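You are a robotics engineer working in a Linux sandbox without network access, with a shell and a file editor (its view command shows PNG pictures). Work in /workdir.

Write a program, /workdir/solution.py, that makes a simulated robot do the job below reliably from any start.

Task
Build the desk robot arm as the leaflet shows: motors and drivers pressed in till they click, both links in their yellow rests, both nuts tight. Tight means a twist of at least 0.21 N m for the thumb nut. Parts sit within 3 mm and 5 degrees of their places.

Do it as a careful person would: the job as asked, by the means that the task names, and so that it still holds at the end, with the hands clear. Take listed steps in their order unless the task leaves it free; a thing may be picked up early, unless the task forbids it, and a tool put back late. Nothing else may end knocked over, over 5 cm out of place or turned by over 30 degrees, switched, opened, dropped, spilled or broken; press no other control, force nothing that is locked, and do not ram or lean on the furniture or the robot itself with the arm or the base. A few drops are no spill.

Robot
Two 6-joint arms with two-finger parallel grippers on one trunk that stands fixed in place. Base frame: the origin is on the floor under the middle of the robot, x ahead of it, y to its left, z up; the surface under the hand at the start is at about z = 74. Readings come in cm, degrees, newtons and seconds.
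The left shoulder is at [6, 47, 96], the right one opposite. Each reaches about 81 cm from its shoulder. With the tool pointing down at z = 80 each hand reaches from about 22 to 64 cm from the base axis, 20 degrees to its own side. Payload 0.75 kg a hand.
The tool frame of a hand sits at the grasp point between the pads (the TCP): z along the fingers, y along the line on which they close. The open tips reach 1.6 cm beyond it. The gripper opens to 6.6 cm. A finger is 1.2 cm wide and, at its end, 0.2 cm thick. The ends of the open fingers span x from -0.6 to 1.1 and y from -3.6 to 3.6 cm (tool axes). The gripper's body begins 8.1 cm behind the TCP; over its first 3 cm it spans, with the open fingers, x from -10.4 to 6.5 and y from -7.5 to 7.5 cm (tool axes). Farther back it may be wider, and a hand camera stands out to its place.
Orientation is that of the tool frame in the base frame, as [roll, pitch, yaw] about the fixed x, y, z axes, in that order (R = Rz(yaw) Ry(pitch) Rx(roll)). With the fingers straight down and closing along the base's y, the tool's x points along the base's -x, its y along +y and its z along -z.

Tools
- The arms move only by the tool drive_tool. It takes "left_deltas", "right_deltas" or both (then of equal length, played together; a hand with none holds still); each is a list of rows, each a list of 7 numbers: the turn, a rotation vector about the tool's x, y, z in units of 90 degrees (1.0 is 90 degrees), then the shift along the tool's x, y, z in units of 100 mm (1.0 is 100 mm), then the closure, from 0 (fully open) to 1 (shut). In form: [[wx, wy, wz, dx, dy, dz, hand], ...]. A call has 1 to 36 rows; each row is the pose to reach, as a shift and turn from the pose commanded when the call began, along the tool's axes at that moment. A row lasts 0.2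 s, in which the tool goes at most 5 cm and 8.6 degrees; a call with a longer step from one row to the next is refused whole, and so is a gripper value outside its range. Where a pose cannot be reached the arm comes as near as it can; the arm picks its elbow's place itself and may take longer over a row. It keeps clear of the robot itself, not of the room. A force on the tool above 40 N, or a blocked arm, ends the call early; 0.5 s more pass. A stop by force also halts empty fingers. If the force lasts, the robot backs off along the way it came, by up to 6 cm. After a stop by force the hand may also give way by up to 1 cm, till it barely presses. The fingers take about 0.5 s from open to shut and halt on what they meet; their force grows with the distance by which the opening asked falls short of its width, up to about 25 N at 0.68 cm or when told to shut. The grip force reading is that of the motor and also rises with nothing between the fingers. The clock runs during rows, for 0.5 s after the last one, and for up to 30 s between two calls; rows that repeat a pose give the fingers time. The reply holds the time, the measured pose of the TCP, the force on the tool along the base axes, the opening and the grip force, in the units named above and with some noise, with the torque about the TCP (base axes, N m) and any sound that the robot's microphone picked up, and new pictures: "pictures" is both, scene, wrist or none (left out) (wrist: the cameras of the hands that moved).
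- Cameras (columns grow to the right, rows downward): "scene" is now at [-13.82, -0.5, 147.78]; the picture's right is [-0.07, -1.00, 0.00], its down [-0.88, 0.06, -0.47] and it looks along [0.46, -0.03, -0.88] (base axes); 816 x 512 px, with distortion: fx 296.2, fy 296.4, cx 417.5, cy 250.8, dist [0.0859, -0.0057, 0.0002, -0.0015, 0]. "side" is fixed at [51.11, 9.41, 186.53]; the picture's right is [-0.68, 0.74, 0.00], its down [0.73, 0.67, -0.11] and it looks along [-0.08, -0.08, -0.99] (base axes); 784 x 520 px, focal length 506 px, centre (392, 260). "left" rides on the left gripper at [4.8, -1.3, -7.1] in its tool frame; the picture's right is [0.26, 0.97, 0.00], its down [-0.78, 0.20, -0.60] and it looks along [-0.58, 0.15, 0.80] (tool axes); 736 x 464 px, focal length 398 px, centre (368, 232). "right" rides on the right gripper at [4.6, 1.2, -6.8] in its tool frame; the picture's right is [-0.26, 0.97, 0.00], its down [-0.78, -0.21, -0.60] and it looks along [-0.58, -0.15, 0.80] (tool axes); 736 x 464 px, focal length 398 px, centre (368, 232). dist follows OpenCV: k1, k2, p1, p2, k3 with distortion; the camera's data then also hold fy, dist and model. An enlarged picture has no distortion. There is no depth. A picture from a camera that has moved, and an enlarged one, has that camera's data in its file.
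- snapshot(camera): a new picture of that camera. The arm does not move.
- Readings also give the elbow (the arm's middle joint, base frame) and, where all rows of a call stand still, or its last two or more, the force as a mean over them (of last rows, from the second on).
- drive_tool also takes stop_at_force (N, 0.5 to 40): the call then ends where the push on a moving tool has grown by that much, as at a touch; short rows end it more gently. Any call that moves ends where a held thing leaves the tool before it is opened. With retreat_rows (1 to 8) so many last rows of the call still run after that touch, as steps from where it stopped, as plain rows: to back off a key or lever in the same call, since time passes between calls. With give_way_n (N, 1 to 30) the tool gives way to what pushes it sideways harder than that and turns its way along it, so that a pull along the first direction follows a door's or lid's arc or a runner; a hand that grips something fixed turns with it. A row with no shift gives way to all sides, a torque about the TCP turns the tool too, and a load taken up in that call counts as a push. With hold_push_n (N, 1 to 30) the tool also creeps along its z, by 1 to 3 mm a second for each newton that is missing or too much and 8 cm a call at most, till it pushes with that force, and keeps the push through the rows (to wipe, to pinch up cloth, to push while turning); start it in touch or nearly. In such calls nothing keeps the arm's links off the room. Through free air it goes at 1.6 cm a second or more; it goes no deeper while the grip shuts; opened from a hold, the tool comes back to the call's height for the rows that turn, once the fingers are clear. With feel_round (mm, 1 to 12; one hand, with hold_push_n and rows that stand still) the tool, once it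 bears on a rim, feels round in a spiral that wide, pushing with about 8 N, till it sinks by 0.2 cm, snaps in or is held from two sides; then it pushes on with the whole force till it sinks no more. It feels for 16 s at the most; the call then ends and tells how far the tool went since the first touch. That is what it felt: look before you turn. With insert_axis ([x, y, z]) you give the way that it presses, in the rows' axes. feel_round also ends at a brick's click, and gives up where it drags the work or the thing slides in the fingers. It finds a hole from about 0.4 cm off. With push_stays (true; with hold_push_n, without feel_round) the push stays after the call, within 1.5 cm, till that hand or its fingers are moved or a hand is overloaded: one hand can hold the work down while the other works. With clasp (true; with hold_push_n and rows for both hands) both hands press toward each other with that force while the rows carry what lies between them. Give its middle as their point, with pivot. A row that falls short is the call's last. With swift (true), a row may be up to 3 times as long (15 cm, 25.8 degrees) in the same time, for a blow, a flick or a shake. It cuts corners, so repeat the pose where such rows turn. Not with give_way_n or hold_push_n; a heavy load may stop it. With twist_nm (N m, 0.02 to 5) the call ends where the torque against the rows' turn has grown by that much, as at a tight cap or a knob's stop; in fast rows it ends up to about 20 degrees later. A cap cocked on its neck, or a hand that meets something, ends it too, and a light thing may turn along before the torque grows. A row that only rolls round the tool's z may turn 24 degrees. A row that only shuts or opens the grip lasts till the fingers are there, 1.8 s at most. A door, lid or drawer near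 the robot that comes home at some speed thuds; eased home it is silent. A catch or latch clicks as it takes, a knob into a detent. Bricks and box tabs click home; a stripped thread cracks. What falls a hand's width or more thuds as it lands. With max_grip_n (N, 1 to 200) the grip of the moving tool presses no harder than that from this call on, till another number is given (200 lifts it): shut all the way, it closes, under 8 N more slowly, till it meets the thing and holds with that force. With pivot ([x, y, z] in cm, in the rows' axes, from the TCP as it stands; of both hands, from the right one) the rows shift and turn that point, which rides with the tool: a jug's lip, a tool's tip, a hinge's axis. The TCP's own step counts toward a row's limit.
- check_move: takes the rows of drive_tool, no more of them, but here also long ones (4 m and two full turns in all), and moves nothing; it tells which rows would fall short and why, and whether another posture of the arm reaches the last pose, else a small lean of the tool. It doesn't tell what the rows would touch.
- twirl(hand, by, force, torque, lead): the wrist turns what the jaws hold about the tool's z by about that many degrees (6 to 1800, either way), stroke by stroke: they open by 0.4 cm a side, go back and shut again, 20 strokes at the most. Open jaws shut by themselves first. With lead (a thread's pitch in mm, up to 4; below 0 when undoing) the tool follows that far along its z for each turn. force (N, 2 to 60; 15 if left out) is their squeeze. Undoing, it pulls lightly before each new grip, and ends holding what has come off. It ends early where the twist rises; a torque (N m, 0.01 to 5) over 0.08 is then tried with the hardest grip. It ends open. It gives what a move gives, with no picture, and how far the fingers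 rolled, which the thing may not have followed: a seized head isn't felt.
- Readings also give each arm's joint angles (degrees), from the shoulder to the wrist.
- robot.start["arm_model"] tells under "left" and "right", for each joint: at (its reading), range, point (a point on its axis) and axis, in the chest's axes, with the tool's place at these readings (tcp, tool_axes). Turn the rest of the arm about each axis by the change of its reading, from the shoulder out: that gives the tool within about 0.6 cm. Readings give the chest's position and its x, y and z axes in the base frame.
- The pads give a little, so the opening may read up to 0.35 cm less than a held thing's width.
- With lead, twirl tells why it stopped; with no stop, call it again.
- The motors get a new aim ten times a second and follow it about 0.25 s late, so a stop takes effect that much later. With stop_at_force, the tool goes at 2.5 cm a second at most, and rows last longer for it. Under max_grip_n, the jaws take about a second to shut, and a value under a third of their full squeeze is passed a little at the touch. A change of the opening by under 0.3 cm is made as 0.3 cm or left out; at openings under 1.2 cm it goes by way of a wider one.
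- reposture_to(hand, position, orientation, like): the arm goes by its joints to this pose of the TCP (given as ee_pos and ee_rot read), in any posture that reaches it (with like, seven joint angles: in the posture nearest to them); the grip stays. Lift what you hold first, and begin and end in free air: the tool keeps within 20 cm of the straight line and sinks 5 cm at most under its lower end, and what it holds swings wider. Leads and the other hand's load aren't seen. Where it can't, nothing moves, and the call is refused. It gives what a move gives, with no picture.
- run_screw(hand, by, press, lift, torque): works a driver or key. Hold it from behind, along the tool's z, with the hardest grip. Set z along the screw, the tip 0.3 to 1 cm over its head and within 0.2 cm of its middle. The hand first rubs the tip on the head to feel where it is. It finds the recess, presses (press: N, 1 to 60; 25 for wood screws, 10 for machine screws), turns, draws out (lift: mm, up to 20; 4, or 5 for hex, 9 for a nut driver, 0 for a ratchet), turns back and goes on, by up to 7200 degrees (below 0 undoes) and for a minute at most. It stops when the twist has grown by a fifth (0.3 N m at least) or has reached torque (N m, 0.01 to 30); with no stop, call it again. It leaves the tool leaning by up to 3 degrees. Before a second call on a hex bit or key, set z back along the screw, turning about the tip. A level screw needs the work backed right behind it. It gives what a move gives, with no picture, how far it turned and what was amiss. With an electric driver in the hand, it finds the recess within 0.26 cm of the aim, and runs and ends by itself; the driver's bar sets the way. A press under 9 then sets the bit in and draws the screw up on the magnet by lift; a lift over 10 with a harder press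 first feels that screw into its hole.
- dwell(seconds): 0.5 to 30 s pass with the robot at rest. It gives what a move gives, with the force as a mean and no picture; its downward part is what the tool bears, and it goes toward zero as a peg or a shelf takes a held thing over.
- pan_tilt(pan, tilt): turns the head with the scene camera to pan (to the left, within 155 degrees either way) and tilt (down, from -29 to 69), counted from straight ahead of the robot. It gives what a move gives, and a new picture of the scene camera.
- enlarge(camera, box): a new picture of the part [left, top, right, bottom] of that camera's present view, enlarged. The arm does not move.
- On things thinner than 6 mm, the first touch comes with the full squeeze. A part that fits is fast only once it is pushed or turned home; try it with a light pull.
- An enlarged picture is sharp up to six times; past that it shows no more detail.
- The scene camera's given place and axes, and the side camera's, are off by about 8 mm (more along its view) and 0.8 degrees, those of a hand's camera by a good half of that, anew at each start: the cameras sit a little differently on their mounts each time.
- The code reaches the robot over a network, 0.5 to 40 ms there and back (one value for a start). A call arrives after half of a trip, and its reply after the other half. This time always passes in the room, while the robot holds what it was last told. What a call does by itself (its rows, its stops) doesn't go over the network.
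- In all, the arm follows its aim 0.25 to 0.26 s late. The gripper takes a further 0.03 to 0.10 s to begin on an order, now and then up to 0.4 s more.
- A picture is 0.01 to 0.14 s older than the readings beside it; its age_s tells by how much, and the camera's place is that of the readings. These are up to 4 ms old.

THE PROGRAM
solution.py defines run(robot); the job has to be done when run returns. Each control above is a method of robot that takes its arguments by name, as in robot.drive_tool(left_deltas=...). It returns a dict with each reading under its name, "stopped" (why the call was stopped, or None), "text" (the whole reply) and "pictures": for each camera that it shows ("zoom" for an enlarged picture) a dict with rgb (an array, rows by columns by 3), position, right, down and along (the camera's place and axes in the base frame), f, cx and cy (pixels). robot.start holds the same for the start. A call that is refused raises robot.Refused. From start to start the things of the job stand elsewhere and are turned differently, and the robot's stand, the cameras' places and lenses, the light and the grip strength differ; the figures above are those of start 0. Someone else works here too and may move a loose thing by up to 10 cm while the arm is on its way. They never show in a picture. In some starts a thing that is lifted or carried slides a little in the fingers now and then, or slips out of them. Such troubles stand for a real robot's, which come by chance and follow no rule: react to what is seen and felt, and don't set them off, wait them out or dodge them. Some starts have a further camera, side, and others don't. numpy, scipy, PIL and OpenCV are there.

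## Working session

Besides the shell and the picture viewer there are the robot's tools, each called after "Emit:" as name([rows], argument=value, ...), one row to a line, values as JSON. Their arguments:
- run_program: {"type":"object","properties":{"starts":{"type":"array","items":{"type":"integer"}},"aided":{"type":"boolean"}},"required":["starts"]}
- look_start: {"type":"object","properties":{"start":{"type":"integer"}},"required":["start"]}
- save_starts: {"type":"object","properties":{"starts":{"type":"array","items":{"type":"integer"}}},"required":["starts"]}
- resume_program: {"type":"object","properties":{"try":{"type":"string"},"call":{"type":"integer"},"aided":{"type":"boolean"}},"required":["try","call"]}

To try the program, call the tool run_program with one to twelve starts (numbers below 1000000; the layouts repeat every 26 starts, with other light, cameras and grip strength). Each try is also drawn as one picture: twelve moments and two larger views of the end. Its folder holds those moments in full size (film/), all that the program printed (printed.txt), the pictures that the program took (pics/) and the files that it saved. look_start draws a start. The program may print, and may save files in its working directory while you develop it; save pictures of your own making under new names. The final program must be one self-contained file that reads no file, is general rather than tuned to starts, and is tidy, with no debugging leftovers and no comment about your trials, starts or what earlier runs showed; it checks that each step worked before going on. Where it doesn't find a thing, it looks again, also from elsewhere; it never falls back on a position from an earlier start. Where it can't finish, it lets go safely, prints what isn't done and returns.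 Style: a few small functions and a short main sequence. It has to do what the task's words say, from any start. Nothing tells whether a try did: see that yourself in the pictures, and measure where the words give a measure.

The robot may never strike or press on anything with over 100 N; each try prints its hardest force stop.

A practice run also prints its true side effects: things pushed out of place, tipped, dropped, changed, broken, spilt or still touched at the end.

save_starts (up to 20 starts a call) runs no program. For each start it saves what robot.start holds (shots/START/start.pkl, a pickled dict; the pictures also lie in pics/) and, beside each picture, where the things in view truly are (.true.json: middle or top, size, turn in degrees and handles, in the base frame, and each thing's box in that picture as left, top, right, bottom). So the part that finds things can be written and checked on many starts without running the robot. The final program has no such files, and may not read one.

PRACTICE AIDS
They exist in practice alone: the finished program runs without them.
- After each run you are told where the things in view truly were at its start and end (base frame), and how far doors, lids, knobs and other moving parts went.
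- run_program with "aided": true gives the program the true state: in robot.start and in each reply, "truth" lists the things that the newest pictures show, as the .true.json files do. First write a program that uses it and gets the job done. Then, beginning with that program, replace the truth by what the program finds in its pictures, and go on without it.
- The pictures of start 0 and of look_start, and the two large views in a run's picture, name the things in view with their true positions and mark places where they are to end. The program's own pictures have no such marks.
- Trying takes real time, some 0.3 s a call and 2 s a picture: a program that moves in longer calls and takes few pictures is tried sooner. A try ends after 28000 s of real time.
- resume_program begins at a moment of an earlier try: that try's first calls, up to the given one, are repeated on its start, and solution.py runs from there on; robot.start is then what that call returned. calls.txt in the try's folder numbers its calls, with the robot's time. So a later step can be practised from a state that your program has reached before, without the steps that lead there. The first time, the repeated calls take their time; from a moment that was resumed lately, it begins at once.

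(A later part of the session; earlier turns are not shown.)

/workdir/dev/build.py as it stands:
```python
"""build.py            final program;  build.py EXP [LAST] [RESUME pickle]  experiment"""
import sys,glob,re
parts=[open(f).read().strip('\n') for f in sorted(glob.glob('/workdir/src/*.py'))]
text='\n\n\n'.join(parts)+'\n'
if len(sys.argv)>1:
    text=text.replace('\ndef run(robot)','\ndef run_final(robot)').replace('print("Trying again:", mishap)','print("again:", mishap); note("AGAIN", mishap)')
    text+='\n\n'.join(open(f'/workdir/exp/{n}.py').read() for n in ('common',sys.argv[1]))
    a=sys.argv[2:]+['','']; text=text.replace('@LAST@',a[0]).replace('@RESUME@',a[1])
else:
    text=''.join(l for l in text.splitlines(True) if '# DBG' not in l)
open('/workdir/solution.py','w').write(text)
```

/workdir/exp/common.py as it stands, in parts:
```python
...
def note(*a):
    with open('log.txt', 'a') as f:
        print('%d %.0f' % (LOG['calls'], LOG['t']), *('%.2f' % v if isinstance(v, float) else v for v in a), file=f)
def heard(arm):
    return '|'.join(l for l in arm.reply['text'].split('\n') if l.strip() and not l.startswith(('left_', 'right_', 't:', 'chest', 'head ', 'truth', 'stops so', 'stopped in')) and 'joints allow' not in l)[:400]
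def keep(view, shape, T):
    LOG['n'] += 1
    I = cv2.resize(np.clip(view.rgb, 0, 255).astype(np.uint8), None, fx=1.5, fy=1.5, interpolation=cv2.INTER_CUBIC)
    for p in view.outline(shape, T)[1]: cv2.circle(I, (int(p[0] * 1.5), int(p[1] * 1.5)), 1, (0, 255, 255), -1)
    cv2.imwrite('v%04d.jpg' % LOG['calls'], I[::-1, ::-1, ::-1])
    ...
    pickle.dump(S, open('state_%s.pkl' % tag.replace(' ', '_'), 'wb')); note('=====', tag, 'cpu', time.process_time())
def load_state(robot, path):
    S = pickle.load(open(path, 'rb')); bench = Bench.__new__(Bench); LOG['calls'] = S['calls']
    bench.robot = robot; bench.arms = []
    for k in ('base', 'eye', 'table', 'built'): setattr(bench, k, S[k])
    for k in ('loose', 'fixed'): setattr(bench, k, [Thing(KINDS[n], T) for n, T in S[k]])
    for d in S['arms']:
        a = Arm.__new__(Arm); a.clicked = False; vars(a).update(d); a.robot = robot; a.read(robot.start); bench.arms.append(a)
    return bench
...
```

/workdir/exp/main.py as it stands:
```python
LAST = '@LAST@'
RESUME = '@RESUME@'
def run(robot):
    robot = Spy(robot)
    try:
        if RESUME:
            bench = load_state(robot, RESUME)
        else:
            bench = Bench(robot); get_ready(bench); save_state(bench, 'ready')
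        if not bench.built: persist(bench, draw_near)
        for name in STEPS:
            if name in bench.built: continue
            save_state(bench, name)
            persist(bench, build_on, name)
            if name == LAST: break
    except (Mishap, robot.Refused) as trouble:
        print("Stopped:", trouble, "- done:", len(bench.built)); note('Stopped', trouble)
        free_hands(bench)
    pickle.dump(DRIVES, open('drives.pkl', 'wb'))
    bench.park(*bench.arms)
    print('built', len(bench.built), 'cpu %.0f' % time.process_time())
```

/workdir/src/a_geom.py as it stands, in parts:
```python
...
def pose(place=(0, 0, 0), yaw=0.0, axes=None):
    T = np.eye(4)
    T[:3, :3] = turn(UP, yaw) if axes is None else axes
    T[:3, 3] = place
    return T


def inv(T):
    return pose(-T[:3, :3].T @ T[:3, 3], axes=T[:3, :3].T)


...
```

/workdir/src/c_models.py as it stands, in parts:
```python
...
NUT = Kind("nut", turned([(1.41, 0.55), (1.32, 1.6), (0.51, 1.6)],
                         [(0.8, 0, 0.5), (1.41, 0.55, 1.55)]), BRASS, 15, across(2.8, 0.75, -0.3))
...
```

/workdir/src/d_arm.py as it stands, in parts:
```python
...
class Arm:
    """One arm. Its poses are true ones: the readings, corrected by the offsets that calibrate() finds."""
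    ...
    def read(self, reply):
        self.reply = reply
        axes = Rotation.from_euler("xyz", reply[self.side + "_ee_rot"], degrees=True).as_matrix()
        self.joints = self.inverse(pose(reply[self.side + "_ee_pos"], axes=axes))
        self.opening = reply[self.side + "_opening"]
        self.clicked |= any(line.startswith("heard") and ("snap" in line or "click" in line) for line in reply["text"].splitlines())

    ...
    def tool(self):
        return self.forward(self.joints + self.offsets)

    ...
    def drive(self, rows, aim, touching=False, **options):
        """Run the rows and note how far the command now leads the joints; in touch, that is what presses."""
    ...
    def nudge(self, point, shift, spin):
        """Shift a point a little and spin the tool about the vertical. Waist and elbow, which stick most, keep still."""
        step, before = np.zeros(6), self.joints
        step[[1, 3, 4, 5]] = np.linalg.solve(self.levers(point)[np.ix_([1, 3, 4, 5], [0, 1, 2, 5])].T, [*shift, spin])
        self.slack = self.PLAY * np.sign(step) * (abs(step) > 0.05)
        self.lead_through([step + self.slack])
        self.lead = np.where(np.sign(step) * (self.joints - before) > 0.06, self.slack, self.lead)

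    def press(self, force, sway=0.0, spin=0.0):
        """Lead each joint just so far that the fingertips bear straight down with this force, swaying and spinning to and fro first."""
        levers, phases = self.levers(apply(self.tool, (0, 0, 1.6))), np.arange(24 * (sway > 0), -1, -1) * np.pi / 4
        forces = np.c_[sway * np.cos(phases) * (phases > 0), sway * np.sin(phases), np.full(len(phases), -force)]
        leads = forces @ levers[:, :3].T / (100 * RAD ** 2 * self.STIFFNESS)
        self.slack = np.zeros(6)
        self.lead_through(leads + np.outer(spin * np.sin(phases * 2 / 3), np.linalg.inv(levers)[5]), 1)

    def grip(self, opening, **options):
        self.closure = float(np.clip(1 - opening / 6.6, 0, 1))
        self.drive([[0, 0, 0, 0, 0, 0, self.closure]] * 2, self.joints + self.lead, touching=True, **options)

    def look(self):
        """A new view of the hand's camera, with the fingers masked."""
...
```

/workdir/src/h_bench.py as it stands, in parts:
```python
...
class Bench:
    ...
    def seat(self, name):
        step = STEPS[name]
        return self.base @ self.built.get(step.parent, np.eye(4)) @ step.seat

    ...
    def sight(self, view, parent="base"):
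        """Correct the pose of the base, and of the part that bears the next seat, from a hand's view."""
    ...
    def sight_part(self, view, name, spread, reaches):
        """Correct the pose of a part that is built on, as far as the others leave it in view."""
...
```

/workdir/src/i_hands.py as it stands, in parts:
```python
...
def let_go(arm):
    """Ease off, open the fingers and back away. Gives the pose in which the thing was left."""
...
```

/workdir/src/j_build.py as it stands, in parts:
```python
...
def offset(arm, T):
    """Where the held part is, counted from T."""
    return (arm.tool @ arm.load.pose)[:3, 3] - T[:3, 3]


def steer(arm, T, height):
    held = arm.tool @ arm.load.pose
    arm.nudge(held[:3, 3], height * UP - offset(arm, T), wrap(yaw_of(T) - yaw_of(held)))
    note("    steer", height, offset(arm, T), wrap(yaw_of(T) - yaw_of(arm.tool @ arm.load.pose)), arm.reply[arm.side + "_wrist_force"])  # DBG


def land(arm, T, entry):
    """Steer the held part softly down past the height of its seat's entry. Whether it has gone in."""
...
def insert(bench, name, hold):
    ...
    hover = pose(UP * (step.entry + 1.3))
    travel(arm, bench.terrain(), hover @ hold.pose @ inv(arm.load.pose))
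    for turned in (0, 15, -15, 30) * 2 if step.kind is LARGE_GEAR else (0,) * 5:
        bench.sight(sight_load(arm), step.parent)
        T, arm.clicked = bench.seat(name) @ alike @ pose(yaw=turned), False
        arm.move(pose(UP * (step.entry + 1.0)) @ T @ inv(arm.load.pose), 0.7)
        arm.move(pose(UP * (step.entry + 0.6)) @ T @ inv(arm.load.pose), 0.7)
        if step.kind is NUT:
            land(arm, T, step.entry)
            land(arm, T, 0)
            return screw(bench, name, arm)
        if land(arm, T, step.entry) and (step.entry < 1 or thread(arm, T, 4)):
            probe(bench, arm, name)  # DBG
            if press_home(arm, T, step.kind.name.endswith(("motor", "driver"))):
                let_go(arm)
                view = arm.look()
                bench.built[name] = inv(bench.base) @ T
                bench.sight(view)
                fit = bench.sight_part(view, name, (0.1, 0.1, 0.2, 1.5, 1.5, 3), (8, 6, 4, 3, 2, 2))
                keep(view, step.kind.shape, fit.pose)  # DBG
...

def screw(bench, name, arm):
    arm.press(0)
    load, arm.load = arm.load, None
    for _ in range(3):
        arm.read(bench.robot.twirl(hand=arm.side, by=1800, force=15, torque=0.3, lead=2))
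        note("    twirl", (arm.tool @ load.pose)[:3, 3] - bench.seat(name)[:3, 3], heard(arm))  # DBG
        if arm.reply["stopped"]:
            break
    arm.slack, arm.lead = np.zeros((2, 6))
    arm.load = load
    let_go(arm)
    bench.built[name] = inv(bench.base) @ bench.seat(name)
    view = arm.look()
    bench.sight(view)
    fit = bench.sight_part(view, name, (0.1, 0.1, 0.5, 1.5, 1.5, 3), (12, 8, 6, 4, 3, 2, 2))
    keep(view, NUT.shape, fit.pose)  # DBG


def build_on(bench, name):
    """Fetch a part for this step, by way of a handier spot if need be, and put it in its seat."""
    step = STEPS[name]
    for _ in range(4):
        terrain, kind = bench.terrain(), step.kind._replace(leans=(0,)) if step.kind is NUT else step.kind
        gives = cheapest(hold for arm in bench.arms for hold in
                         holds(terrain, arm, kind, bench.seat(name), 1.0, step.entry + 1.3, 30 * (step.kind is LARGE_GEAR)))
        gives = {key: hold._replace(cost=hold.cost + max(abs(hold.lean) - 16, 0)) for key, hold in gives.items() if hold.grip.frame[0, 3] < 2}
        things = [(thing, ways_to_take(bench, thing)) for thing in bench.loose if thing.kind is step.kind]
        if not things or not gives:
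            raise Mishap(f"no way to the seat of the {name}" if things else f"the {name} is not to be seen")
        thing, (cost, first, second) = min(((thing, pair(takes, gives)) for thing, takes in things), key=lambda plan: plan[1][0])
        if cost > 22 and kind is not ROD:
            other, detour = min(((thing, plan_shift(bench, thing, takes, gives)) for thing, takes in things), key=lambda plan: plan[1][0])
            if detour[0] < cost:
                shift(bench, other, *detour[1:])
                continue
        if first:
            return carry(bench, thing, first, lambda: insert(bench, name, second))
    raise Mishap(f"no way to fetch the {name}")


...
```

View /workdir/runs/022_start10/film.png

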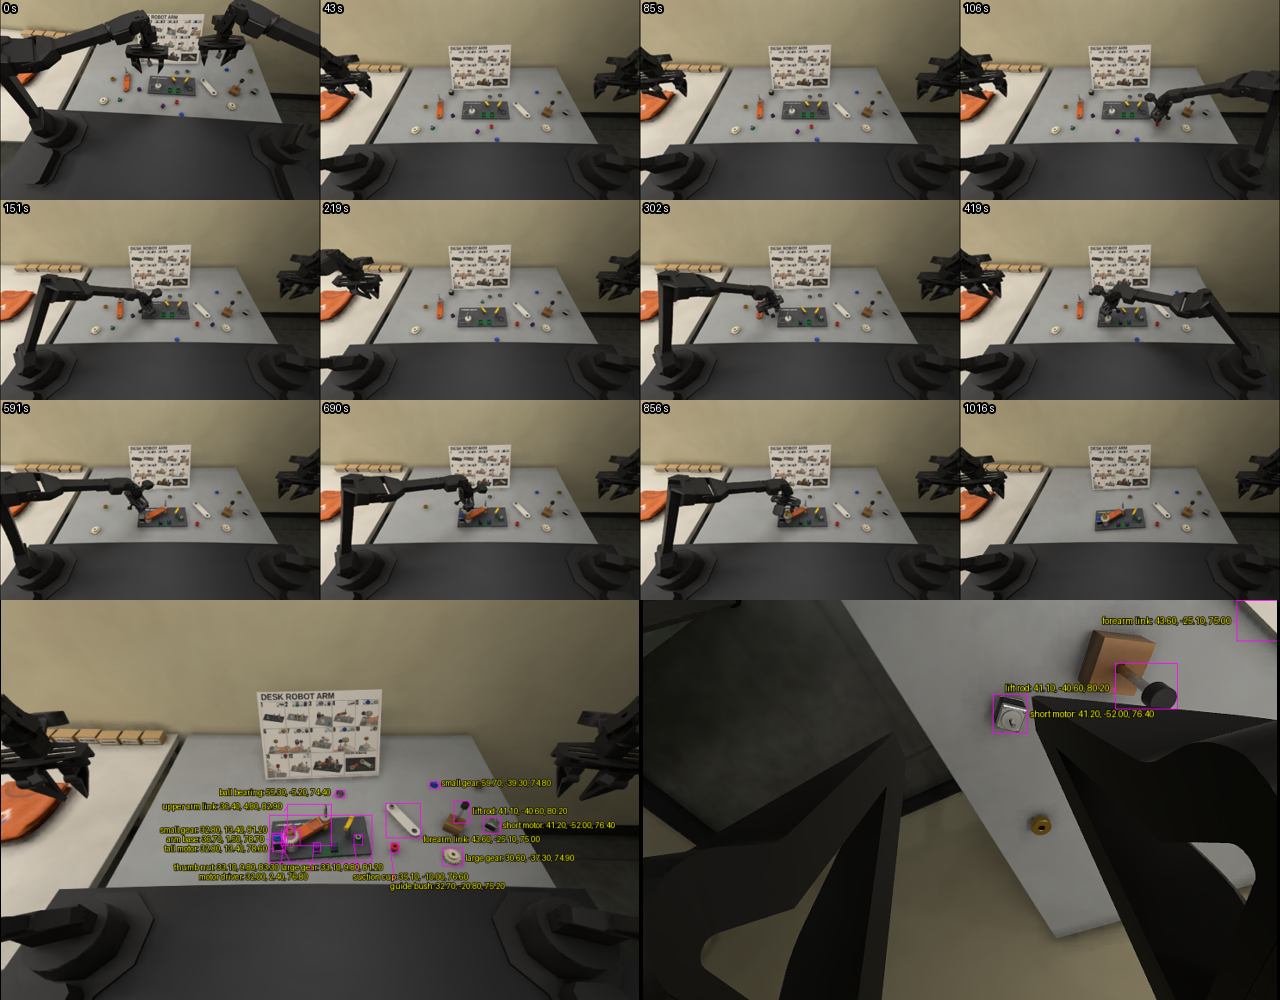

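```bash
cd /workdir; python3 - <<'E'
import cv2,numpy as np
a=[cv2.imread(f'runs/022_start10/pics/{n}_left.png')[::-1,::-1] for n in (661,670,675,637)]
cv2.imwrite('/tmp/m.png',np.vstack([np.hstack(a[:2]),np.hstack(a[2:])]))
E
```

```text
(no output)
```

View /tmp/m.png

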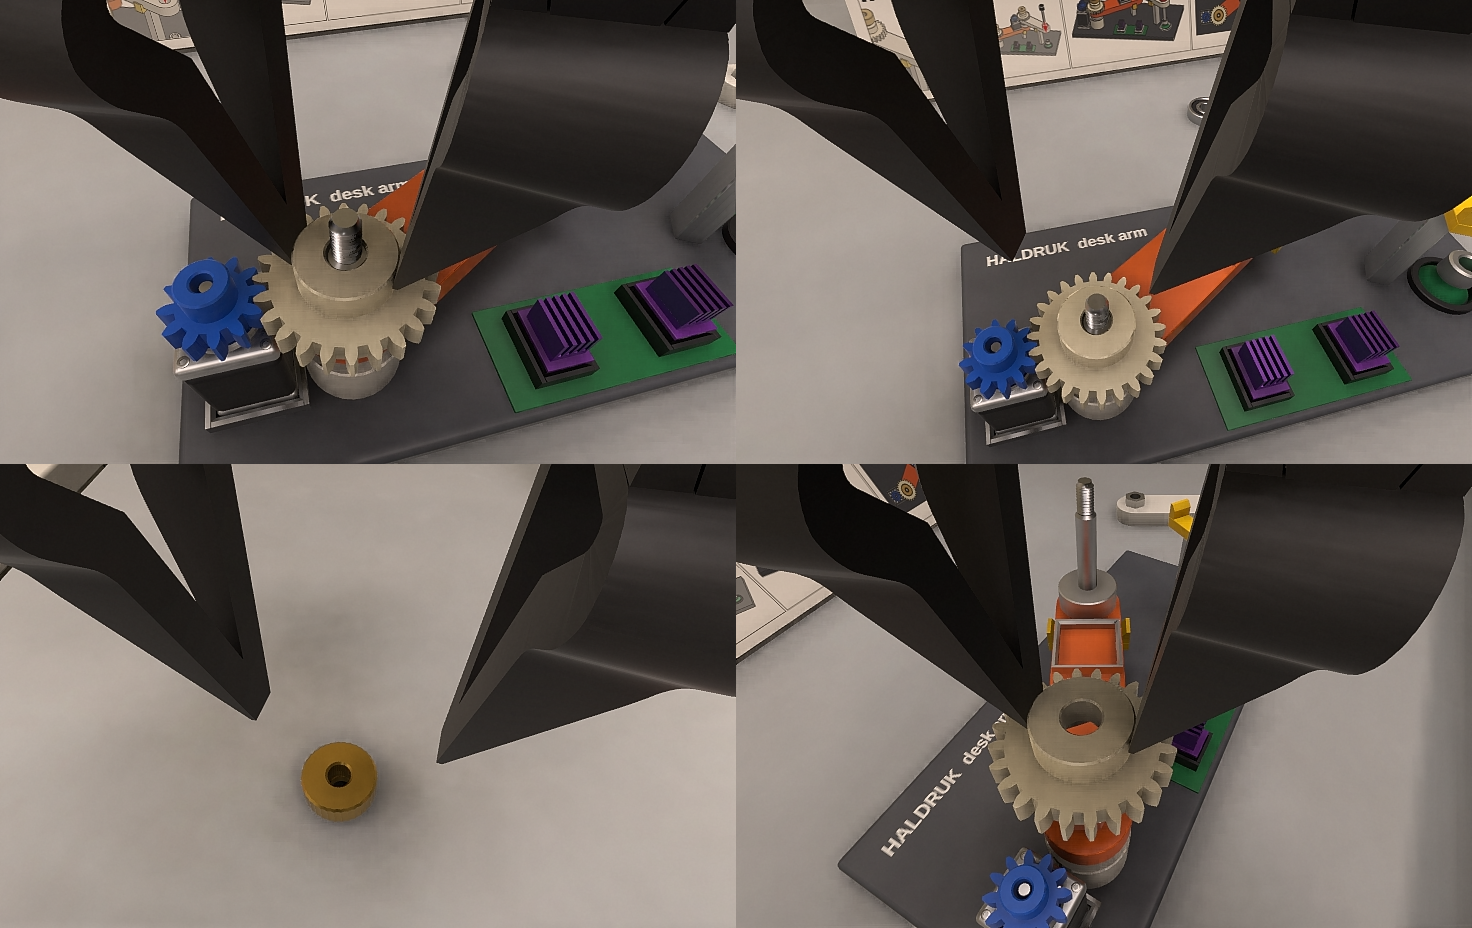

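```bash
cd /workdir
python3 - <<'E'
import re
p='/workdir/exp/common.py'; s=open(p).read()
s=s.replace("def load_state(robot, path):\n    S = pickle.load(open(path, 'rb'));","""def find_state(robot):
    import glob
    best = []
    for p in sorted(glob.glob('/workdir/runs/*/state_*.pkl')):
        S = pickle.load(open(p, 'rb')); err = 0
        for d in S['arms']:
            a = Arm.__new__(Arm); a.clicked = False; vars(a).update(d); a.read(robot.start); err += abs(a.joints - d['joints']).sum()
        best.append((round(err, 1), -len(best), p))
    print('resume', min(best))
    return min(best)[2]
def load_state(robot, path):
    S = pickle.load(open(path, 'rb'));""")
open(p,'w').write(s)
p='/workdir/exp/main.py'; s=open(p).read()
s=s.replace("RESUME = '@RESUME@'\n","").replace("if RESUME:","if robot.start['t'] > 1:").replace("load_state(robot, RESUME)","load_state(robot, find_state(robot))")
open(p,'w').write(s)
p='/workdir/src/j_build.py'; s=open(p).read()
a=s.index('def screw('); b=s.index('def build_on(')
s=s[:a]+'''def roll(arm, degrees, pace=20, **options):
    """Turn the last joint alone. Gives the twist that the hand then bears."""
    n = int(abs(degrees) / pace) + 1
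    rows = [[0, 0, degrees * min(i, n) / n / 90, 0, 0, 0, arm.closure] for i in range(1, n + 2)]
    arm.drive(rows, arm.joints + arm.lead + np.eye(6)[5] * degrees, touching=True, **options)
    return arm.reply[arm.side + "_moment"][2]


def screw(bench, name, arm):
    load, T = arm.load, bench.seat(name)
    arm.press(6)
    for stroke in range(14):
        for _ in range(3):
            room = min(155 - arm.joints[5], 160)
            if room < 20:
                break
            twist_ = roll(arm, room, twist_nm=0.15)
            note("    rolled", room, arm.joints[5], arm.lead, offset(arm, T), arm.reply[arm.side + "_moment"], arm.reply[arm.side + "_wrist_force"], arm.opening, heard(arm))  # DBG
            if arm.reply["stopped"]:
                break
        if arm.reply["stopped"]:
            break
        arm.press(0)
        arm.load = None
        arm.grip(3.8)
        for _ in range(2):
            roll(arm, -155)
        view = arm.look()
        bench.built[name] = inv(bench.base) @ arm.tool @ load.pose
        fit = bench.sight_part(view, name, (0.1, 0.1, 0.5, 1.5, 1.5, 3), (12, 8, 6, 4, 3, 2, 2))
        keep(view, NUT.shape, fit.pose)  # DBG
        del bench.built[name]
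        arm.load = load
        height = fit.pose[2, 3] - T[2, 3]
        note("    nut at", fit.pose[:3, 3] - T[:3, 3], "hand", offset(arm, T))  # DBG
        for _ in range(3):
            arm.nudge(arm.tool[:3, 3], fit.pose[:3, 3] - (arm.tool @ load.pose)[:3, 3], 0)
            note("    nudged", offset(arm, T))  # DBG
        arm.grip(0)
        arm.press(4)
    arm.press(0)
    for _ in range(25):
        twist_ = roll(arm, 1.5)
        note("    tight", arm.joints[5], arm.lead[5], offset(arm, T), arm.reply[arm.side + "_moment"], arm.opening, heard(arm))  # DBG
        if abs(twist_) > 0.5:
            break
    let_go(arm)
    bench.built[name] = inv(bench.base) @ bench.seat(name)
    view = arm.look()
    bench.sight(view)
    fit = bench.sight_part(view, name, (0.1, 0.1, 0.5, 1.5, 1.5, 3), (12, 8, 6, 4, 3, 2, 2))
    keep(view, NUT.shape, fit.pose)  # DBG


'''+s[b:]
s=s.replace("""            land(arm, T, step.entry)
            land(arm, T, 0)
""","""            land(arm, T, step.entry)
            for _ in range(3):
                steer(arm, T, offset(arm, T)[2] - 0.25)
""")
open(p,'w').write(s)
E
python3 - <<'E'
import pickle
s=pickle.load(open('/workdir/shots/10/start.pkl','rb')); print(s['arm_model']['left']['range'])
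E
python3 dev/build.py main x; grep ===== runs/022_start10/log.txt
```

```text
[[-175.0, 175.0], [-104.0, 70.0], [0.0, 0.0], [2.0, 178.0], [-175.0, 175.0], [-105.0, 126.0], [-175.0, 175.0]]
453 570 ===== shoulder small gear cpu 0.66
494 613 ===== shoulder large gear cpu 1.79
620 756 ===== shoulder nut cpu 4.58
```

Emit:
resume_program(try="022_start10", call=620)

```text
start 10: the program ran to its end; ended at 1264 s after 497 calls; force stops 0; side effects: none; picture: runs/023_start10/film.png
truly, at the start (base frame, cm): arm base middle [43.5, -2.0, 78.7], turned -90.0 degrees; upper arm link middle [44.5, 27.5, 78.0], turned 7.0 degrees; forearm link middle [43.6, -25.1, 75.0], turned -149.0 degrees; ball bearing middle [55.3, -5.2, 74.4], turned -37.0 degrees; large gear middle [29.3, 38.3, 74.9], turned -104.0 degrees; small gear middle [23.3, -8.3, 74.8], turned -94.0 degrees; ball bearing middle [56.7, -12.3, 74.4], turned 104.0 degrees; large gear middle [30.6, -37.3, 74.9], turned 116.0 degrees; small gear middle [59.7, -39.3, 74.8], turned 130.0 degrees; suction cup middle [30.7, 29.1, 75.2], turned -78.0 degrees; guide bush middle [30.8, -5.4, 75.2], turned 51.0 degrees; lift rod middle [41.1, -40.6, 80.2], turned -124.0 degrees; tall motor middle [57.6, 22.0, 77.1], turned -104.0 degrees; short motor middle [41.2, -52.0, 76.4], turned -131.0 degrees; thumb nut middle [46.1, 37.0, 74.8], turned -13.0 degrees; motor driver middle [27.8, 2.8, 75.2], turned -120.0 degrees
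truly, at the end (base frame, cm): arm base middle [38.1, 0.0, 78.7], turned -89.0 degrees; upper arm link middle [38.0, 3.4, 82.9], turned -59.0 degrees; forearm link middle [43.6, -25.1, 75.0], turned -149.0 degrees; ball bearing middle [41.1, -1.8, 82.0], turned -27.0 degrees; large gear middle [34.9, 8.5, 81.2], turned -117.0 degrees; small gear middle [34.9, 12.1, 81.2], turned 10.0 degrees; ball bearing middle [34.9, 8.4, 78.4], turned 133.0 degrees; large gear middle [30.6, -37.3, 74.9], turned 116.0 degrees; small gear middle [59.7, -39.3, 74.8], turned 130.0 degrees; suction cup middle [35.8, -11.4, 76.6], turned -34.0 degrees; guide bush middle [32.7, -20.8, 75.2], turned 44.0 degrees; lift rod middle [41.1, -40.6, 80.2], turned -124.0 degrees; tall motor middle [34.8, 12.1, 78.6], turned -89.0 degrees; short motor middle [39.9, -52.8, 76.4], turned -133.0 degrees; thumb nut middle [34.9, 8.5, 82.9], turned -99.0 degrees; motor driver middle [33.5, 1.1, 76.8], turned -89.0 degrees
resume (np.float64(1.6), -59, '/workdir/runs/022_start10/state_shoulder_nut.pkl')
again: the short motor does not go in
again: the short motor does not go in
Stopped: too many tries - done: 10
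built 10 cpu 17
```

```bash
cd /workdir; grep -v steer runs/023_start10/log.txt | head -130 | cut -c1-220
```

```text
621 758 ===== shoulder nut cpu 0.56
621 758 take nut left 0 [46.37 36.8 ]
625 763   seen 0.79 85 [ 0.13  0.15 -0.05  0.07 -0.11 -0.  ]
628 766   seen 0.89 84 [ 0.02 -0.   -0.08  0.07 -0.09 -0.  ]
636 776   load 0.92 59 [-0.    0.02 -0.22 -0.28  2.68  0.46]
636 776   base 0.68 641 [ 0.03 -0.04 -0.03]
636 776   part upper link 0.81 134 [-0.03 -0.03 -0.    0.06 -0.01  0.18]
652 790     rolled 147.57 154.57 [ 0.01  0.89 -0.01  0.03  0.07  0.43] [ 0.08 -0.08  0.61] [0.0, 0.08, 0.08] [1.9, -0.8, 4.6] 2.58 
658 797   part shoulder nut 0.60 85 [-0.07 -0.15  0.13  0.53 -1.64  0.01]
658 797     nut at [0.03 0.05 0.63] hand [-0.13  0.07  0.5 ]
659 798     nudged [-0.11  0.14  0.28]
660 799     nudged [-0.14  0.18  0.26]
661 799     nudged [-0.06  0.11  0.56]
664 806     rolled 160 3.77 [0.09 0.71 0.03 0.21 1.08 0.58] [ 0.09 -0.07  0.59] [-0.39, -0.12, 0.04] [4.7, -7.0, -0.6] 2.58 
665 808     rolled 151.23 155.08 [0.16 0.67 0.04 0.05 0.84 0.51] [ 0.1  -0.11  0.56] [-0.33, -0.18, 0.05] [0.9, -3.0, 0.0] 2.58 
671 817   part shoulder nut 0.60 85 [-0.01 -0.1   0.01  0.57 -1.12  0.  ]
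671 817     nut at [0.01 0.06 0.47] hand [-0.09  0.05  0.46]
672 818     nudged [-0.07  0.09  0.22]
673 818     nudged [-0.09  0.28  0.41]
674 819     nudged [-0.09  0.26  0.37]
677 825     rolled 160 4.24 [0.12 0.68 0.15 0.25 1.38 0.79] [ 0.14 -0.14  0.47] [-0.44, 0.16, 0.1] [7.7, -11.2, 0.4] 2.58 
678 827     rolled 150.76 155.32 [0.2  0.6  0.16 0.14 0.85 0.48] [ 0.06 -0.09  0.4 ] [-0.07, 0.07, 0.07] [7.5, -10.5, 1.8] 2.58 
684 835   part shoulder nut 0.60 85 [-0.02 -0.13 -0.01  0.48 -0.81  0.  ]
684 835     nut at [0.01 0.04 0.35] hand [-0.11  0.03  0.35]
685 836     nudged [0.05 0.06 0.27]
686 837     nudged [-0.11  0.08  0.21]
687 838     nudged [-0.04  0.15  0.29]
690 844     rolled 160 5.11 [0.06 0.74 0.02 0.23 0.96 0.22] [ 0.08 -0.06  0.35] [-0.32, 0.09, 0.02] [6.8, -10.2, -0.2] 2.58 
691 846     rolled 149.89 154.66 [ 0.14  0.74 -0.05 -0.01  0.98  0.57] [ 0.14 -0.13  0.33] [-0.29, -0.07, 0.03] [4.9, -8.0, 0.2] 2.58 
697 854   part shoulder nut 0.53 85 [-0.02 -0.05 -0.02  0.72 -0.72  0.  ]
697 854     nut at [0.01 0.06 0.21] hand [-0.04  0.08  0.22]
698 855     nudged [-0.05  0.01  0.19]
699 856     nudged [-0.05  0.06  0.19]
700 856     nudged [0.1  0.19 0.2 ]
703 862     rolled 160 4.87 [ 0.04  0.67  0.23  0.29  0.88 -0.02] [ 0.12 -0.07  0.29] [-0.31, 0.17, 0.01] [7.2, -9.0, 0.2] 2.58 
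704 864     rolled 150.13 155.08 [ 0.12  0.67  0.22  0.11  0.71 -0.1 ] [ 0.14 -0.12  0.28] [-0.25, -0.12, 0.0] [5.3, -6.8, -0.3] 2.58 
710 872   part shoulder nut 0.56 85 [-0.03 -0.15 -0.08  0.79 -0.62  0.  ]
710 872     nut at [0.01 0.04 0.1 ] hand [-0.15  0.05  0.16]
711 873     nudged [-0.02  0.07  0.03]
712 874     nudged [-0.05  0.09  0.05]
713 874     nudged [-0.07  0.12  0.01]
716 880     rolled 160 5.28 [0.1  0.68 0.17 0.29 1.   0.31] [ 0.1  -0.1   0.05] [-0.38, 0.18, 0.03] [7.7, -11.0, 0.3] 2.58 
717 883     rolled 149.72 155.29 [0.07 0.65 0.18 0.36 0.82 0.03] [ 0.13 -0.16  0.05] [-0.21, -0.04, 0.06] [4.8, -10.1, -0.9] 2.58 
723 891   part shoulder nut 0.56 85 [-0.04 -0.13  0.09  1.15 -0.48  0.  ]
723 891     nut at [0.04 0.02 0.02] hand [-0.08  0.02 -0.09]
724 892     nudged [-0.    0.04 -0.02]
725 893     nudged [-0.02  0.05 -0.06]
726 893     nudged [-0.02  0.06 -0.06]
729 898     rolled 160 6.11 [0.05 0.76 0.09 0.25 0.74 0.26] [ 0.06 -0.03  0.08] [-0.07, 0.32, 0.04] [7.2, -12.3, 1.9] 2.58 
730 900     rolled 148.89 155.21 [0.08 0.75 0.08 0.16 0.76 0.05] [ 0.13 -0.14  0.09] [-0.16, -0.02, 0.07] [6.1, -7.1, 1.4] 2.58 
736 909   part shoulder nut 0.45 85 [-0.17 -0.14  0.07  1.53 -1.18  0.01]
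736 909     nut at [ 0.05 -0.08  0.09] hand [-0.12  0.05 -0.02]
737 910     nudged [-0.04 -0.07  0.06]
738 911     nudged [-0.01 -0.03 -0.04]
739 911     nudged [-0.01 -0.04  0.06]
742 916    STOP drive_tool stopped in row 6 (left hand): the torque grew by the amount asked
742 916     rolled 160 -74.39 [0. 0. 0. 0. 0. 0.] [ 0.13 -0.08  0.18] [-0.04, -0.1, -0.07] [-1.6, 1.1, 0.4] 2.70 
744 918     tight -74.65 1.76 [ 0.13 -0.09  0.19] [0.21, 0.13, 0.16] 2.70 
745 919     tight -72.74 1.34 [ 0.13 -0.1   0.18] [0.13, 0.14, 0.24] 2.70 
746 920     tight -71.72 1.83 [ 0.13 -0.09  0.19] [-0.19, -0.1, 0.23] 2.70 
747 921     tight -70.21 1.82 [ 0.13 -0.09  0.19] [-0.17, -0.07, 0.25] 2.70 
748 922     tight -68.98 2.09 [ 0.13 -0.09  0.2 ] [0.25, 0.15, 0.29] 2.70 
749 922     tight -67.48 2.08 [ 0.13 -0.09  0.2 ] [-0.14, -0.1, 0.25] 2.70 
750 923     tight -66.19 2.30 [ 0.14 -0.09  0.21] [0.01, 0.2, 0.42] 2.70 
751 924     tight -64.49 2.10 [ 0.14 -0.09  0.21] [-0.16, -0.05, 0.3] 2.70 
752 925     tight -62.76 1.87 [ 0.14 -0.09  0.22] [-0.14, -0.08, 0.31] 2.70 
753 926     tight -61.84 2.45 [ 0.15 -0.1   0.22] [0.09, 0.26, 0.46] 2.70 
754 927     tight -60.39 2.50 [ 0.15 -0.09  0.22] [-0.1, -0.03, 0.34] 2.70 
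755 928     tight -59.12 2.73 [ 0.16 -0.09  0.22] [0.07, 0.29, 0.4] 2.70 
756 929     tight -57.54 2.65 [ 0.18 -0.1   0.23] [0.16, 0.28, 0.41] 2.70 
757 930     tight -55.80 2.40 [ 0.19 -0.1   0.23] [0.05, 0.05, 0.39] 2.70 
758 931     tight -54.48 2.59 [ 0.19 -0.1   0.22] [0.16, 0.25, 0.45] 2.70 
759 932     tight -52.59 2.20 [ 0.19 -0.1   0.23] [0.02, 0.01, 0.32] 2.72 
760 933     tight -50.69 1.80 [ 0.19 -0.11  0.23] [0.07, -0.02, 0.29] 2.72 
761 934     tight -49.32 1.92 [ 0.19 -0.11  0.24] [0.06, -0.01, 0.27] 2.72 
762 934     tight -47.49 1.60 [ 0.2  -0.11  0.24] [0.08, -0.01, 0.31] 2.72 
763 935     tight -45.86 1.46 [ 0.2  -0.11  0.25] [0.09, -0.03, 0.27] 2.72 
764 936     tight -44.38 1.48 [ 0.2  -0.12  0.25] [0.13, 0.06, 0.22] 2.72 
765 937     tight -42.95 1.56 [ 0.2  -0.12  0.25] [0.12, 0.09, 0.22] 2.72 
766 938     tight -41.43 1.53 [ 0.19 -0.12  0.26] [0.13, 0.03, 0.23] 2.72 
767 939     tight -39.69 1.30 [ 0.19 -0.13  0.26] [0.11, 0.02, 0.22] 2.70 
768 940     tight -38.32 1.42 [ 0.18 -0.13  0.26] [0.06, 0.04, 0.22] 2.70 
774 945   base 0.78 914 [-0.09 -0.02  0.01]
774 945   part shoulder nut 0.95 86 [ 0.04  0.07 -0.1   0.52  0.02 -0.  ]
775 946 ===== elbow bearing cpu 2.20
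775 946 take bearing right 16 [55.36 -5.29]
781 958   seen 0.72 145 [ 0.16  0.    0.07  0.1  -0.07  0.  ]
784 960   seen 0.69 144 [ 0.01 -0.04 -0.01 -0.03 -0.03 -0.  ]
792 968   load 0.91 116 [ 0.09  0.02  0.01 -0.04 -0.12  0.  ]
792 968   base 0.70 233 [-0.16 -0.13  0.13]
792 968   part upper link 0.89 100 [ 0.    0.01 -0.    0.01 -0.01 -0.09]
801 976     low 4.59 [-0.09  0.08  4.62] [6.3, 8.2, -0.1]
802 976     low 4.14 [-0.07 -0.03  4.1 ] [1.1, 0.0, 2.1]
803 977     low 3.69 [0.01 0.04 3.83] [2.3, 0.9, 3.2]
804 978     low 3.24 [ 0.04 -0.02  3.3 ] [2.3, 2.8, 2.3]
805 979     low 2.79 [ 0.08 -0.01  2.87] [1.9, 2.4, 3.7]
806 980     low 2.34 [0.05 0.01 2.37] [1.0, 2.7, 2.3]
807 981     low 1.89 [ 0.05 -0.01  2.03] [1.5, 2.7, 2.4]
808 982     low 1.44 [ 0.08 -0.03  1.57] [2.3, 2.6, 2.1]
809 983     low 0.99 [0.07 0.   1.13] [2.4, 1.9, 2.8]
810 984     low 0.54 [ 0.08 -0.04  0.56] [1.3, 1.4, 3.0]
811 985     low 0.09 [ 0.07 -0.02  0.24] [2.4, 3.1, 1.7]
813 986   load 0.74 116 [-0.02  0.    0.02 -0.03  0.21 -0.  ]
813 986   base 0.73 190 [-0.    0.08 -0.06]
813 986   part upper link 0.80 161 [ 0.   -0.01 -0.    0.09 -0.03  0.08]
813 986   PROBE elbow bearing right kin [ 0.07 -0.02  0.24] seen [-0.11 -0.08  0.28] tilt 0.09
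814 987     pressed 12 [ 0.06 -0.06 -0.15] [5.8, 4.6, 5.6] 
815 988     pressed 20 [ 0.09 -0.06 -0.17] [6.7, 6.0, 17.0] 
816 990     eased [ 0.05 -0.04 -0.17] [4.7, 4.9, -1.0] 
822 994   base 0.64 431 [-0.01  0.03 -0.  ]
822 994   part elbow bearing 0.72 123 [-0.12  0.01 -0.05  0.14  0.18 -0.  ]
823 996 ===== short motor cpu 3.30
823 996 take short motor right 8 [ 41.3  -51.89]
829 1004   seen 0.70 128 [ 0.23 -0.37 -0.06 -0.08 -0.12 -1.43]
832 1006   seen 0.62 130 [ 0.15 -0.02 -0.07  0.08  0.08  1.93]
842 1021   load 0.70 93 [-0.02  0.01  0.04  0.21 -0.52 -0.52]
842 1021   base 0.65 506 [ 0.11 -0.06 -0.07]
842 1021   part upper link 0.74 58 [ 0.01  0.    0.01 -0.02 -0.03 -0.04]
857 1032   load 0.74 94 [-0.01  0.01  0.02  0.12  0.13  0.05]
857 1032   base 0.64 491 [-0.05 -0.02 -0.02]
857 1032   part upper link 0.70 54 [-0.   -0.02  0.01 -0.03  0.01  0.09]
857 1032   PROBE short motor right kin [-0.14 -0.05  0.44] seen [-0.26 -0.23  0.49] tilt 1.01
861 1035   load 0.73 94 [-0.    0.01  0.01  0.11 -0.03  0.01]
861 1035   base 0.66 487 [0.22 0.05 0.17]
861 1035   part upper link 0.57 53 [ 0.02 -0.01 -0.   -0.09 -0.11 -0.02]
879 1049   load 0.68 93 [ 0.    0.    0.01  0.01 -0.25  0.05]
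879 1049   base 0.62 485 [-0.04  0.03 -0.03]
879 1049   part upper link 0.44 49 [-0.01 -0.   -0.    0.07  0.01  0.05]
879 1049   PROBE short motor right kin [-0.03 -0.17  0.36] seen [-0.19 -0.32  0.46] tilt 0.56
883 1052   load 0.72 95 [ 0.01  0.01 -0.03  0.21  0.16  0.29]
```

```bash
cd /workdir; cat dev/lib.py; sed -n '/===== short motor/,$p' runs/023_start10/log.txt | head -90 | cut -c1-200; ls runs/023_start10/pics | head -50; cat runs/023_start10/pics/$(ls runs/023_start10/pics | head -1)
```

```text
import glob,pickle,json,sys,os,time
for f in sorted(glob.glob('/workdir/src/*.py')): exec(compile(open(f).read(),f,'exec'))
np.set_printoptions(precision=2,suppress=True,linewidth=200)
from PIL import Image
class Fake:
    def __init__(s,n): s.start=pickle.load(open(f'/workdir/shots/{n}/start.pkl','rb'))
def overlay(view,shape,T,k=3,crop=True,R=2,flip=True):
    pts,uv,n=view.outline(shape,T)
    I=cv2.resize(np.clip(view.rgb,0,255).astype(np.uint8),None,fx=k,fy=k,interpolation=cv2.INTER_CUBIC)
    if len(uv)==0: return I[:200,:200]
    off,f=view.nearest_edges(uv,n,R)
    for p,g in zip(uv,f&(abs(off)<1)): cv2.circle(I,(int(p[0]*k-.5),int(p[1]*k-.5)),1,(0,255,255) if g else (255,0,255),-1)
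    if crop:
        m=8 if crop is True else crop
        a=np.maximum((uv.min(0)-m)*k,0).astype(int); b=((uv.max(0)+m)*k).astype(int); I=I[a[1]:b[1],a[0]:b[0]]
    return np.ascontiguousarray(I[::-1,::-1]) if flip else I
def tile(ims,cols=2,out='/tmp/m.png',size=None,labels=None):
    if size: ims=[cv2.resize(i,None,fx=min(size[0]/i.shape[1],size[1]/i.shape[0]),fy=min(size[0]/i.shape[1],size[1]/i.shape[0]),interpolation=cv2.INTER_AREA) for i in ims]
    w=max(i.shape[1] for i in ims); h=max(i.shape[0] for i in ims); M=np.zeros((h*((len(ims)+cols-1)//cols),w*cols,3),np.uint8)
    for k,i in enumerate(ims):
        M[k//cols*h:k//cols*h+i.shape[0],k%cols*w:k%cols*w+i.shape[1]]=i
        if labels: cv2.putText(M,str(labels[k]),(k%cols*w+3,k//cols*h+14),0,0.45,(255,255,0),1)
    Image.fromarray(M).save(out)
def stitch0(tiles):
    f,size,c=1150,(2100,900),np.array([1050,420.])
    out=np.zeros((size[1],size[0],3),np.uint8)
    for t in tiles:
        k=f/t['f']; M=np.array([[k,0,c[0]-k*t['cx']+(k-1)/2],[0,k,c[1]-k*t['cy']+(k-1)/2]])
        cv2.warpAffine(np.asarray(t['rgb']),M,size,out,cv2.INTER_CUBIC,cv2.BORDER_TRANSPARENT)
    return View(dict(rgb=out,f=f,cx=c[0],cy=c[1]),camera_pose(tiles[0]))
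def note(*a): pass
def keep(*a): pass
823 996 ===== short motor cpu 3.30
823 996 take short motor right 8 [ 41.3  -51.89]
829 1004   seen 0.70 128 [ 0.23 -0.37 -0.06 -0.08 -0.12 -1.43]
832 1006   seen 0.62 130 [ 0.15 -0.02 -0.07  0.08  0.08  1.93]
842 1021   load 0.70 93 [-0.02  0.01  0.04  0.21 -0.52 -0.52]
842 1021   base 0.65 506 [ 0.11 -0.06 -0.07]
842 1021   part upper link 0.74 58 [ 0.01  0.    0.01 -0.02 -0.03 -0.04]
845 1023     steer 0.93 [0.06 0.11 1.04] -0.02 [1.8, 2.3, -0.2]
846 1024     steer 0.78 [-0.16 -0.16  0.79] -0.11 [4.4, 5.4, 0.8]
847 1025     steer 0.70 [-0.12 -0.12  0.66] -0.10 [4.7, 6.0, 0.7]
848 1026     steer 0.70 [-0.01 -0.14  0.63] -0.07 [2.7, 2.0, -1.9]
849 1026     steer 0.70 [-0.06 -0.    0.64] -0.07 [5.0, 5.8, -4.8]
850 1027     steer 0.70 [0.03 0.05 0.85] -0.03 [10.0, 11.5, -2.4]
851 1028     steer 0.50 [0.03 0.06 0.68] 0.08 [-2.4, -3.0, -0.7]
852 1029     steer 0.30 [-0.11 -0.01  0.51] -0.06 [2.3, 3.3, -0.8]
853 1029     steer 0.10 [-0.15 -0.06  0.44] -0.07 [-0.8, -1.6, 4.8]
854 1030     steer -0.10 [-0.15 -0.05  0.44] -0.07 [0.5, -2.0, 7.3]
855 1031     steer -0.30 [-0.14 -0.05  0.44] -0.07 [-1.0, -0.6, 8.8]
857 1032   load 0.74 94 [-0.01  0.01  0.02  0.12  0.13  0.05]
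857 1032   base 0.64 491 [-0.05 -0.02 -0.02]
857 1032   part upper link 0.70 54 [-0.   -0.02  0.01 -0.03  0.01  0.09]
857 1032   PROBE short motor right kin [-0.14 -0.05  0.44] seen [-0.26 -0.23  0.49] tilt 1.01
861 1035   load 0.73 94 [-0.    0.01  0.01  0.11 -0.03  0.01]
861 1035   base 0.66 487 [0.22 0.05 0.17]
861 1035   part upper link 0.57 53 [ 0.02 -0.01 -0.   -0.09 -0.11 -0.02]
864 1038     steer 1.26 [-0.02 -0.08  0.99] 0.01 [0.5, -0.3, 0.4]
865 1039     steer 1.11 [0.02 0.04 0.86] 0.03 [4.8, 5.7, -2.2]
866 1039     steer 0.91 [-0.04 -0.01  0.81] 0.00 [9.2, 11.6, -2.9]
867 1040     steer 0.71 [-0.11 -0.13  0.49] 0.06 [2.6, 4.3, 1.8]
868 1041     steer 0.70 [-0.21 -0.24  0.34] -0.37 [8.8, 11.0, -2.1]
869 1042     steer 0.70 [-0.18 -0.25  0.35] -0.07 [3.4, 4.3, -4.3]
870 1043     steer 0.70 [-0.18 -0.25  0.38] -0.07 [7.9, 8.6, -2.4]
871 1044     steer 0.70 [-0.18 -0.25  0.39] -0.07 [7.0, 9.8, -3.0]
872 1044     steer 0.70 [-0.18 -0.23  0.41] -0.06 [7.4, 8.7, -2.4]
873 1045     steer 0.70 [-0.13 -0.14  0.43] 0.16 [9.8, 13.1, -2.4]
874 1046     steer 0.70 [-0.   -0.06  0.39] 0.20 [12.0, 14.2, -2.2]
875 1047     steer 0.70 [-0.15  0.01  0.53] -0.32 [10.6, 13.4, -2.7]
876 1047     steer 0.70 [ 0.   -0.11  0.66] -0.19 [7.7, 9.6, -3.4]
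877 1048     steer 0.70 [-0.03 -0.17  0.36] 0.49 [0.0, -0.3, -2.4]
879 1049   load 0.68 93 [ 0.    0.    0.01  0.01 -0.25  0.05]
879 1049   base 0.62 485 [-0.04  0.03 -0.03]
879 1049   part upper link 0.44 49 [-0.01 -0.   -0.    0.07  0.01  0.05]
879 1049   PROBE short motor right kin [-0.03 -0.17  0.36] seen [-0.19 -0.32  0.46] tilt 0.56
883 1052   load 0.72 95 [ 0.01  0.01 -0.03  0.21  0.16  0.29]
883 1052   base 0.65 509 [-0.01  0.   -0.02]
883 1052   part upper link 0.56 57 [ 0.01 -0.   -0.   -0.05 -0.07 -0.01]
886 1055     steer 0.92 [-0.07  0.1   0.95] -0.11 [2.0, 3.7, 1.4]
887 1056     steer 0.77 [0.13 0.03 0.92] -0.17 [2.6, 3.8, 1.7]
888 1056     steer 0.70 [ 0.07 -0.02  0.89] -0.19 [-2.4, -2.7, 0.5]
889 1057     steer 0.70 [0.12 0.07 0.67] 0.02 [1.4, 2.1, 1.4]
890 1058     steer 0.70 [-0.   -0.14  0.47] 0.15 [5.7, 7.6, -1.9]
891 1058     steer 0.70 [-0.15 -0.22  0.47] -0.29 [-2.5, -1.8, -4.7]
892 1059     steer 0.70 [-0.13 -0.23  0.49] 0.01 [2.8, 2.7, -2.7]
893 1060     steer 0.70 [-0.12 -0.23  0.52] 0.21 [-1.4, -0.8, -3.8]
894 1060     steer 0.70 [-0.15 -0.22  0.54] 0.21 [1.0, -0.6, -3.7]
895 1061     steer 0.70 [-0.13 -0.21  0.57] 0.22 [6.4, 7.8, -1.9]
896 1062     steer 0.70 [-0.08 -0.16  0.61] 0.24 [0.2, 0.3, -2.7]
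897 1063     steer 0.70 [-0.07 -0.14  0.65] 0.25 [-0.2, 0.5, -3.3]
898 1063     steer 0.70 [0.04 0.07 0.52] 0.29 [6.8, 10.2, 0.0]
899 1064     steer 0.70 [-0.13 -0.14  0.45] 0.02 [3.7, 4.9, -4.0]
901 1065   load 0.74 94 [-0.01 -0.    0.05 -0.1  -0.34 -0.16]
901 1065   base 0.62 491 [-0.04  0.03 -0.04]
901 1065   part upper link 0.46 52 [-0.    0.01  0.    0.02 -0.02 -0.05]
901 1065   PROBE short motor right kin [-0.13 -0.14  0.45] seen [-0.33 -0.35  0.55] tilt 0.96
905 1068   load 0.74 94 [-0.02  0.    0.05 -0.07 -0.34  0.01]
905 1068   base 0.61 501 [-0.04 -0.   -0.02]
905 1068   part upper link 0.62 52 [-0.    0.02 -0.01  0.29 -0.01  0.12]
908 1071     steer 1.10 [-0.06 -0.13  1.27] 0.14 [-9.9, -12.2, -1.8]
909 1072     steer 0.95 [0.05 0.16 1.16] -0.11 [-8.3, -12.8, -0.9]
910 1072     steer 0.80 [0.27 0.1  1.1 ] 0.14 [-5.9, -6.8, 0.5]
911 1073     steer 0.70 [0.03 0.07 0.74] -0.15 [-9.5, -12.1, -1.8]
912 1074     steer 0.70 [0.05 0.12 0.77] -0.14 [1.4, 1.6, -1.7]
913 1074     steer 0.70 [0.02 0.06 0.78] 0.04 [-8.7, -11.3, -2.4]
914 1075     steer 0.70 [0.02 0.06 0.79] 0.05 [-8.9, -11.7, -1.0]
915 1076     steer 0.70 [0.03 0.06 0.8 ] 0.05 [-8.6, -10.9, -1.5]
916 1077     steer 0.70 [0.03 0.07 0.82] 0.05 [-10.4, -12.9, -1.7]
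917 1077     steer 0.70 [0.04 0.08 0.83] 0.06 [-9.4, -12.5, -2.1]
918 1078     steer 0.70 [0.05 0.09 0.83] 0.06 [-8.7, -11.5, -1.8]
919 1079     steer 0.70 [0.05 0.11 0.84] 0.05 [-8.3, -11.4, -1.2]
920 1080     steer 0.70 [0.06 0.11 0.84] 0.06 [-8.1, -10.6, -1.1]
921 1080     steer 0.70 [0.06 0.12 0.85] 0.06 [-6.5, -10.2, -1.5]
923 1081   load 0.71 94 [ 0.    0.   -0.01  0.05  0.18 -0.  ]
923 1081   base 0.61 496 [ 0.03  0.04 -0.01]
923 1081   part upper link 0.56 54 [ 0.01  0.01 -0.    0.17 -0.05  0.09]
923 1081   PROBE short motor right kin [0.06 0.12 0.85] seen [-0.11  0.03  0.84] tilt 1.08
927 1084   load 0.72 94 [ 0.02  0.01 -0.05  0.14  0.35  0.17]
927 1084   base 0.63 494 [ 0.04 -0.01  0.04]
927 1084   part upper link 0.61 54 [ 0.02  0.02 -0.01  0.3  -0.1   0.11]
930 1087     steer 1.13 [ 0.05 -0.01  1.27] 0.05 [-8.6, -11.9, -0.4]
931 1088     steer 0.93 [ 0.05 -0.05  1.15] 0.03 [-8.0, -11.4, -1.3]
1005_right.json
1005_right.png
1012_right.json
1012_right.png
1021_right.json
1021_right.png
1028_scene.json
1028_scene.png
1029_zoom.json
1029_zoom.png
1030_zoom.json
1030_zoom.png
1031_zoom.json
1031_zoom.png
1032_zoom.json
1032_zoom.png
1033_zoom.json
1033_zoom.png
1034_zoom.json
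1034_zoom.png
1038_right.json
1038_right.png
1041_right.json
1041_right.png
1050_right.json
1050_right.png
1065_right.json
1065_right.png
1072_right.json
1072_right.png
1076_right.json
1076_right.png
1088_right.json
1088_right.png
1096_right.json
1096_right.png
1100_right.json
1100_right.png
1111_right.json
1111_right.png
1118_right.json
1118_right.png
1122_right.json
1122_right.png
1140_right.json
1140_right.png
1144_right.json
1144_right.png
1157_right.json
1157_right.png
{"position": [40.76, -5.14, 90.47], "right": [-0.9701, -0.2357, 0.0596], "down": [-0.1298, 0.7096, 0.6925], "along": [-0.2055, 0.664, -0.7189], "f": 398.1, "cx": 368.0, "cy": 232.0, "age_s": 0.039}
```

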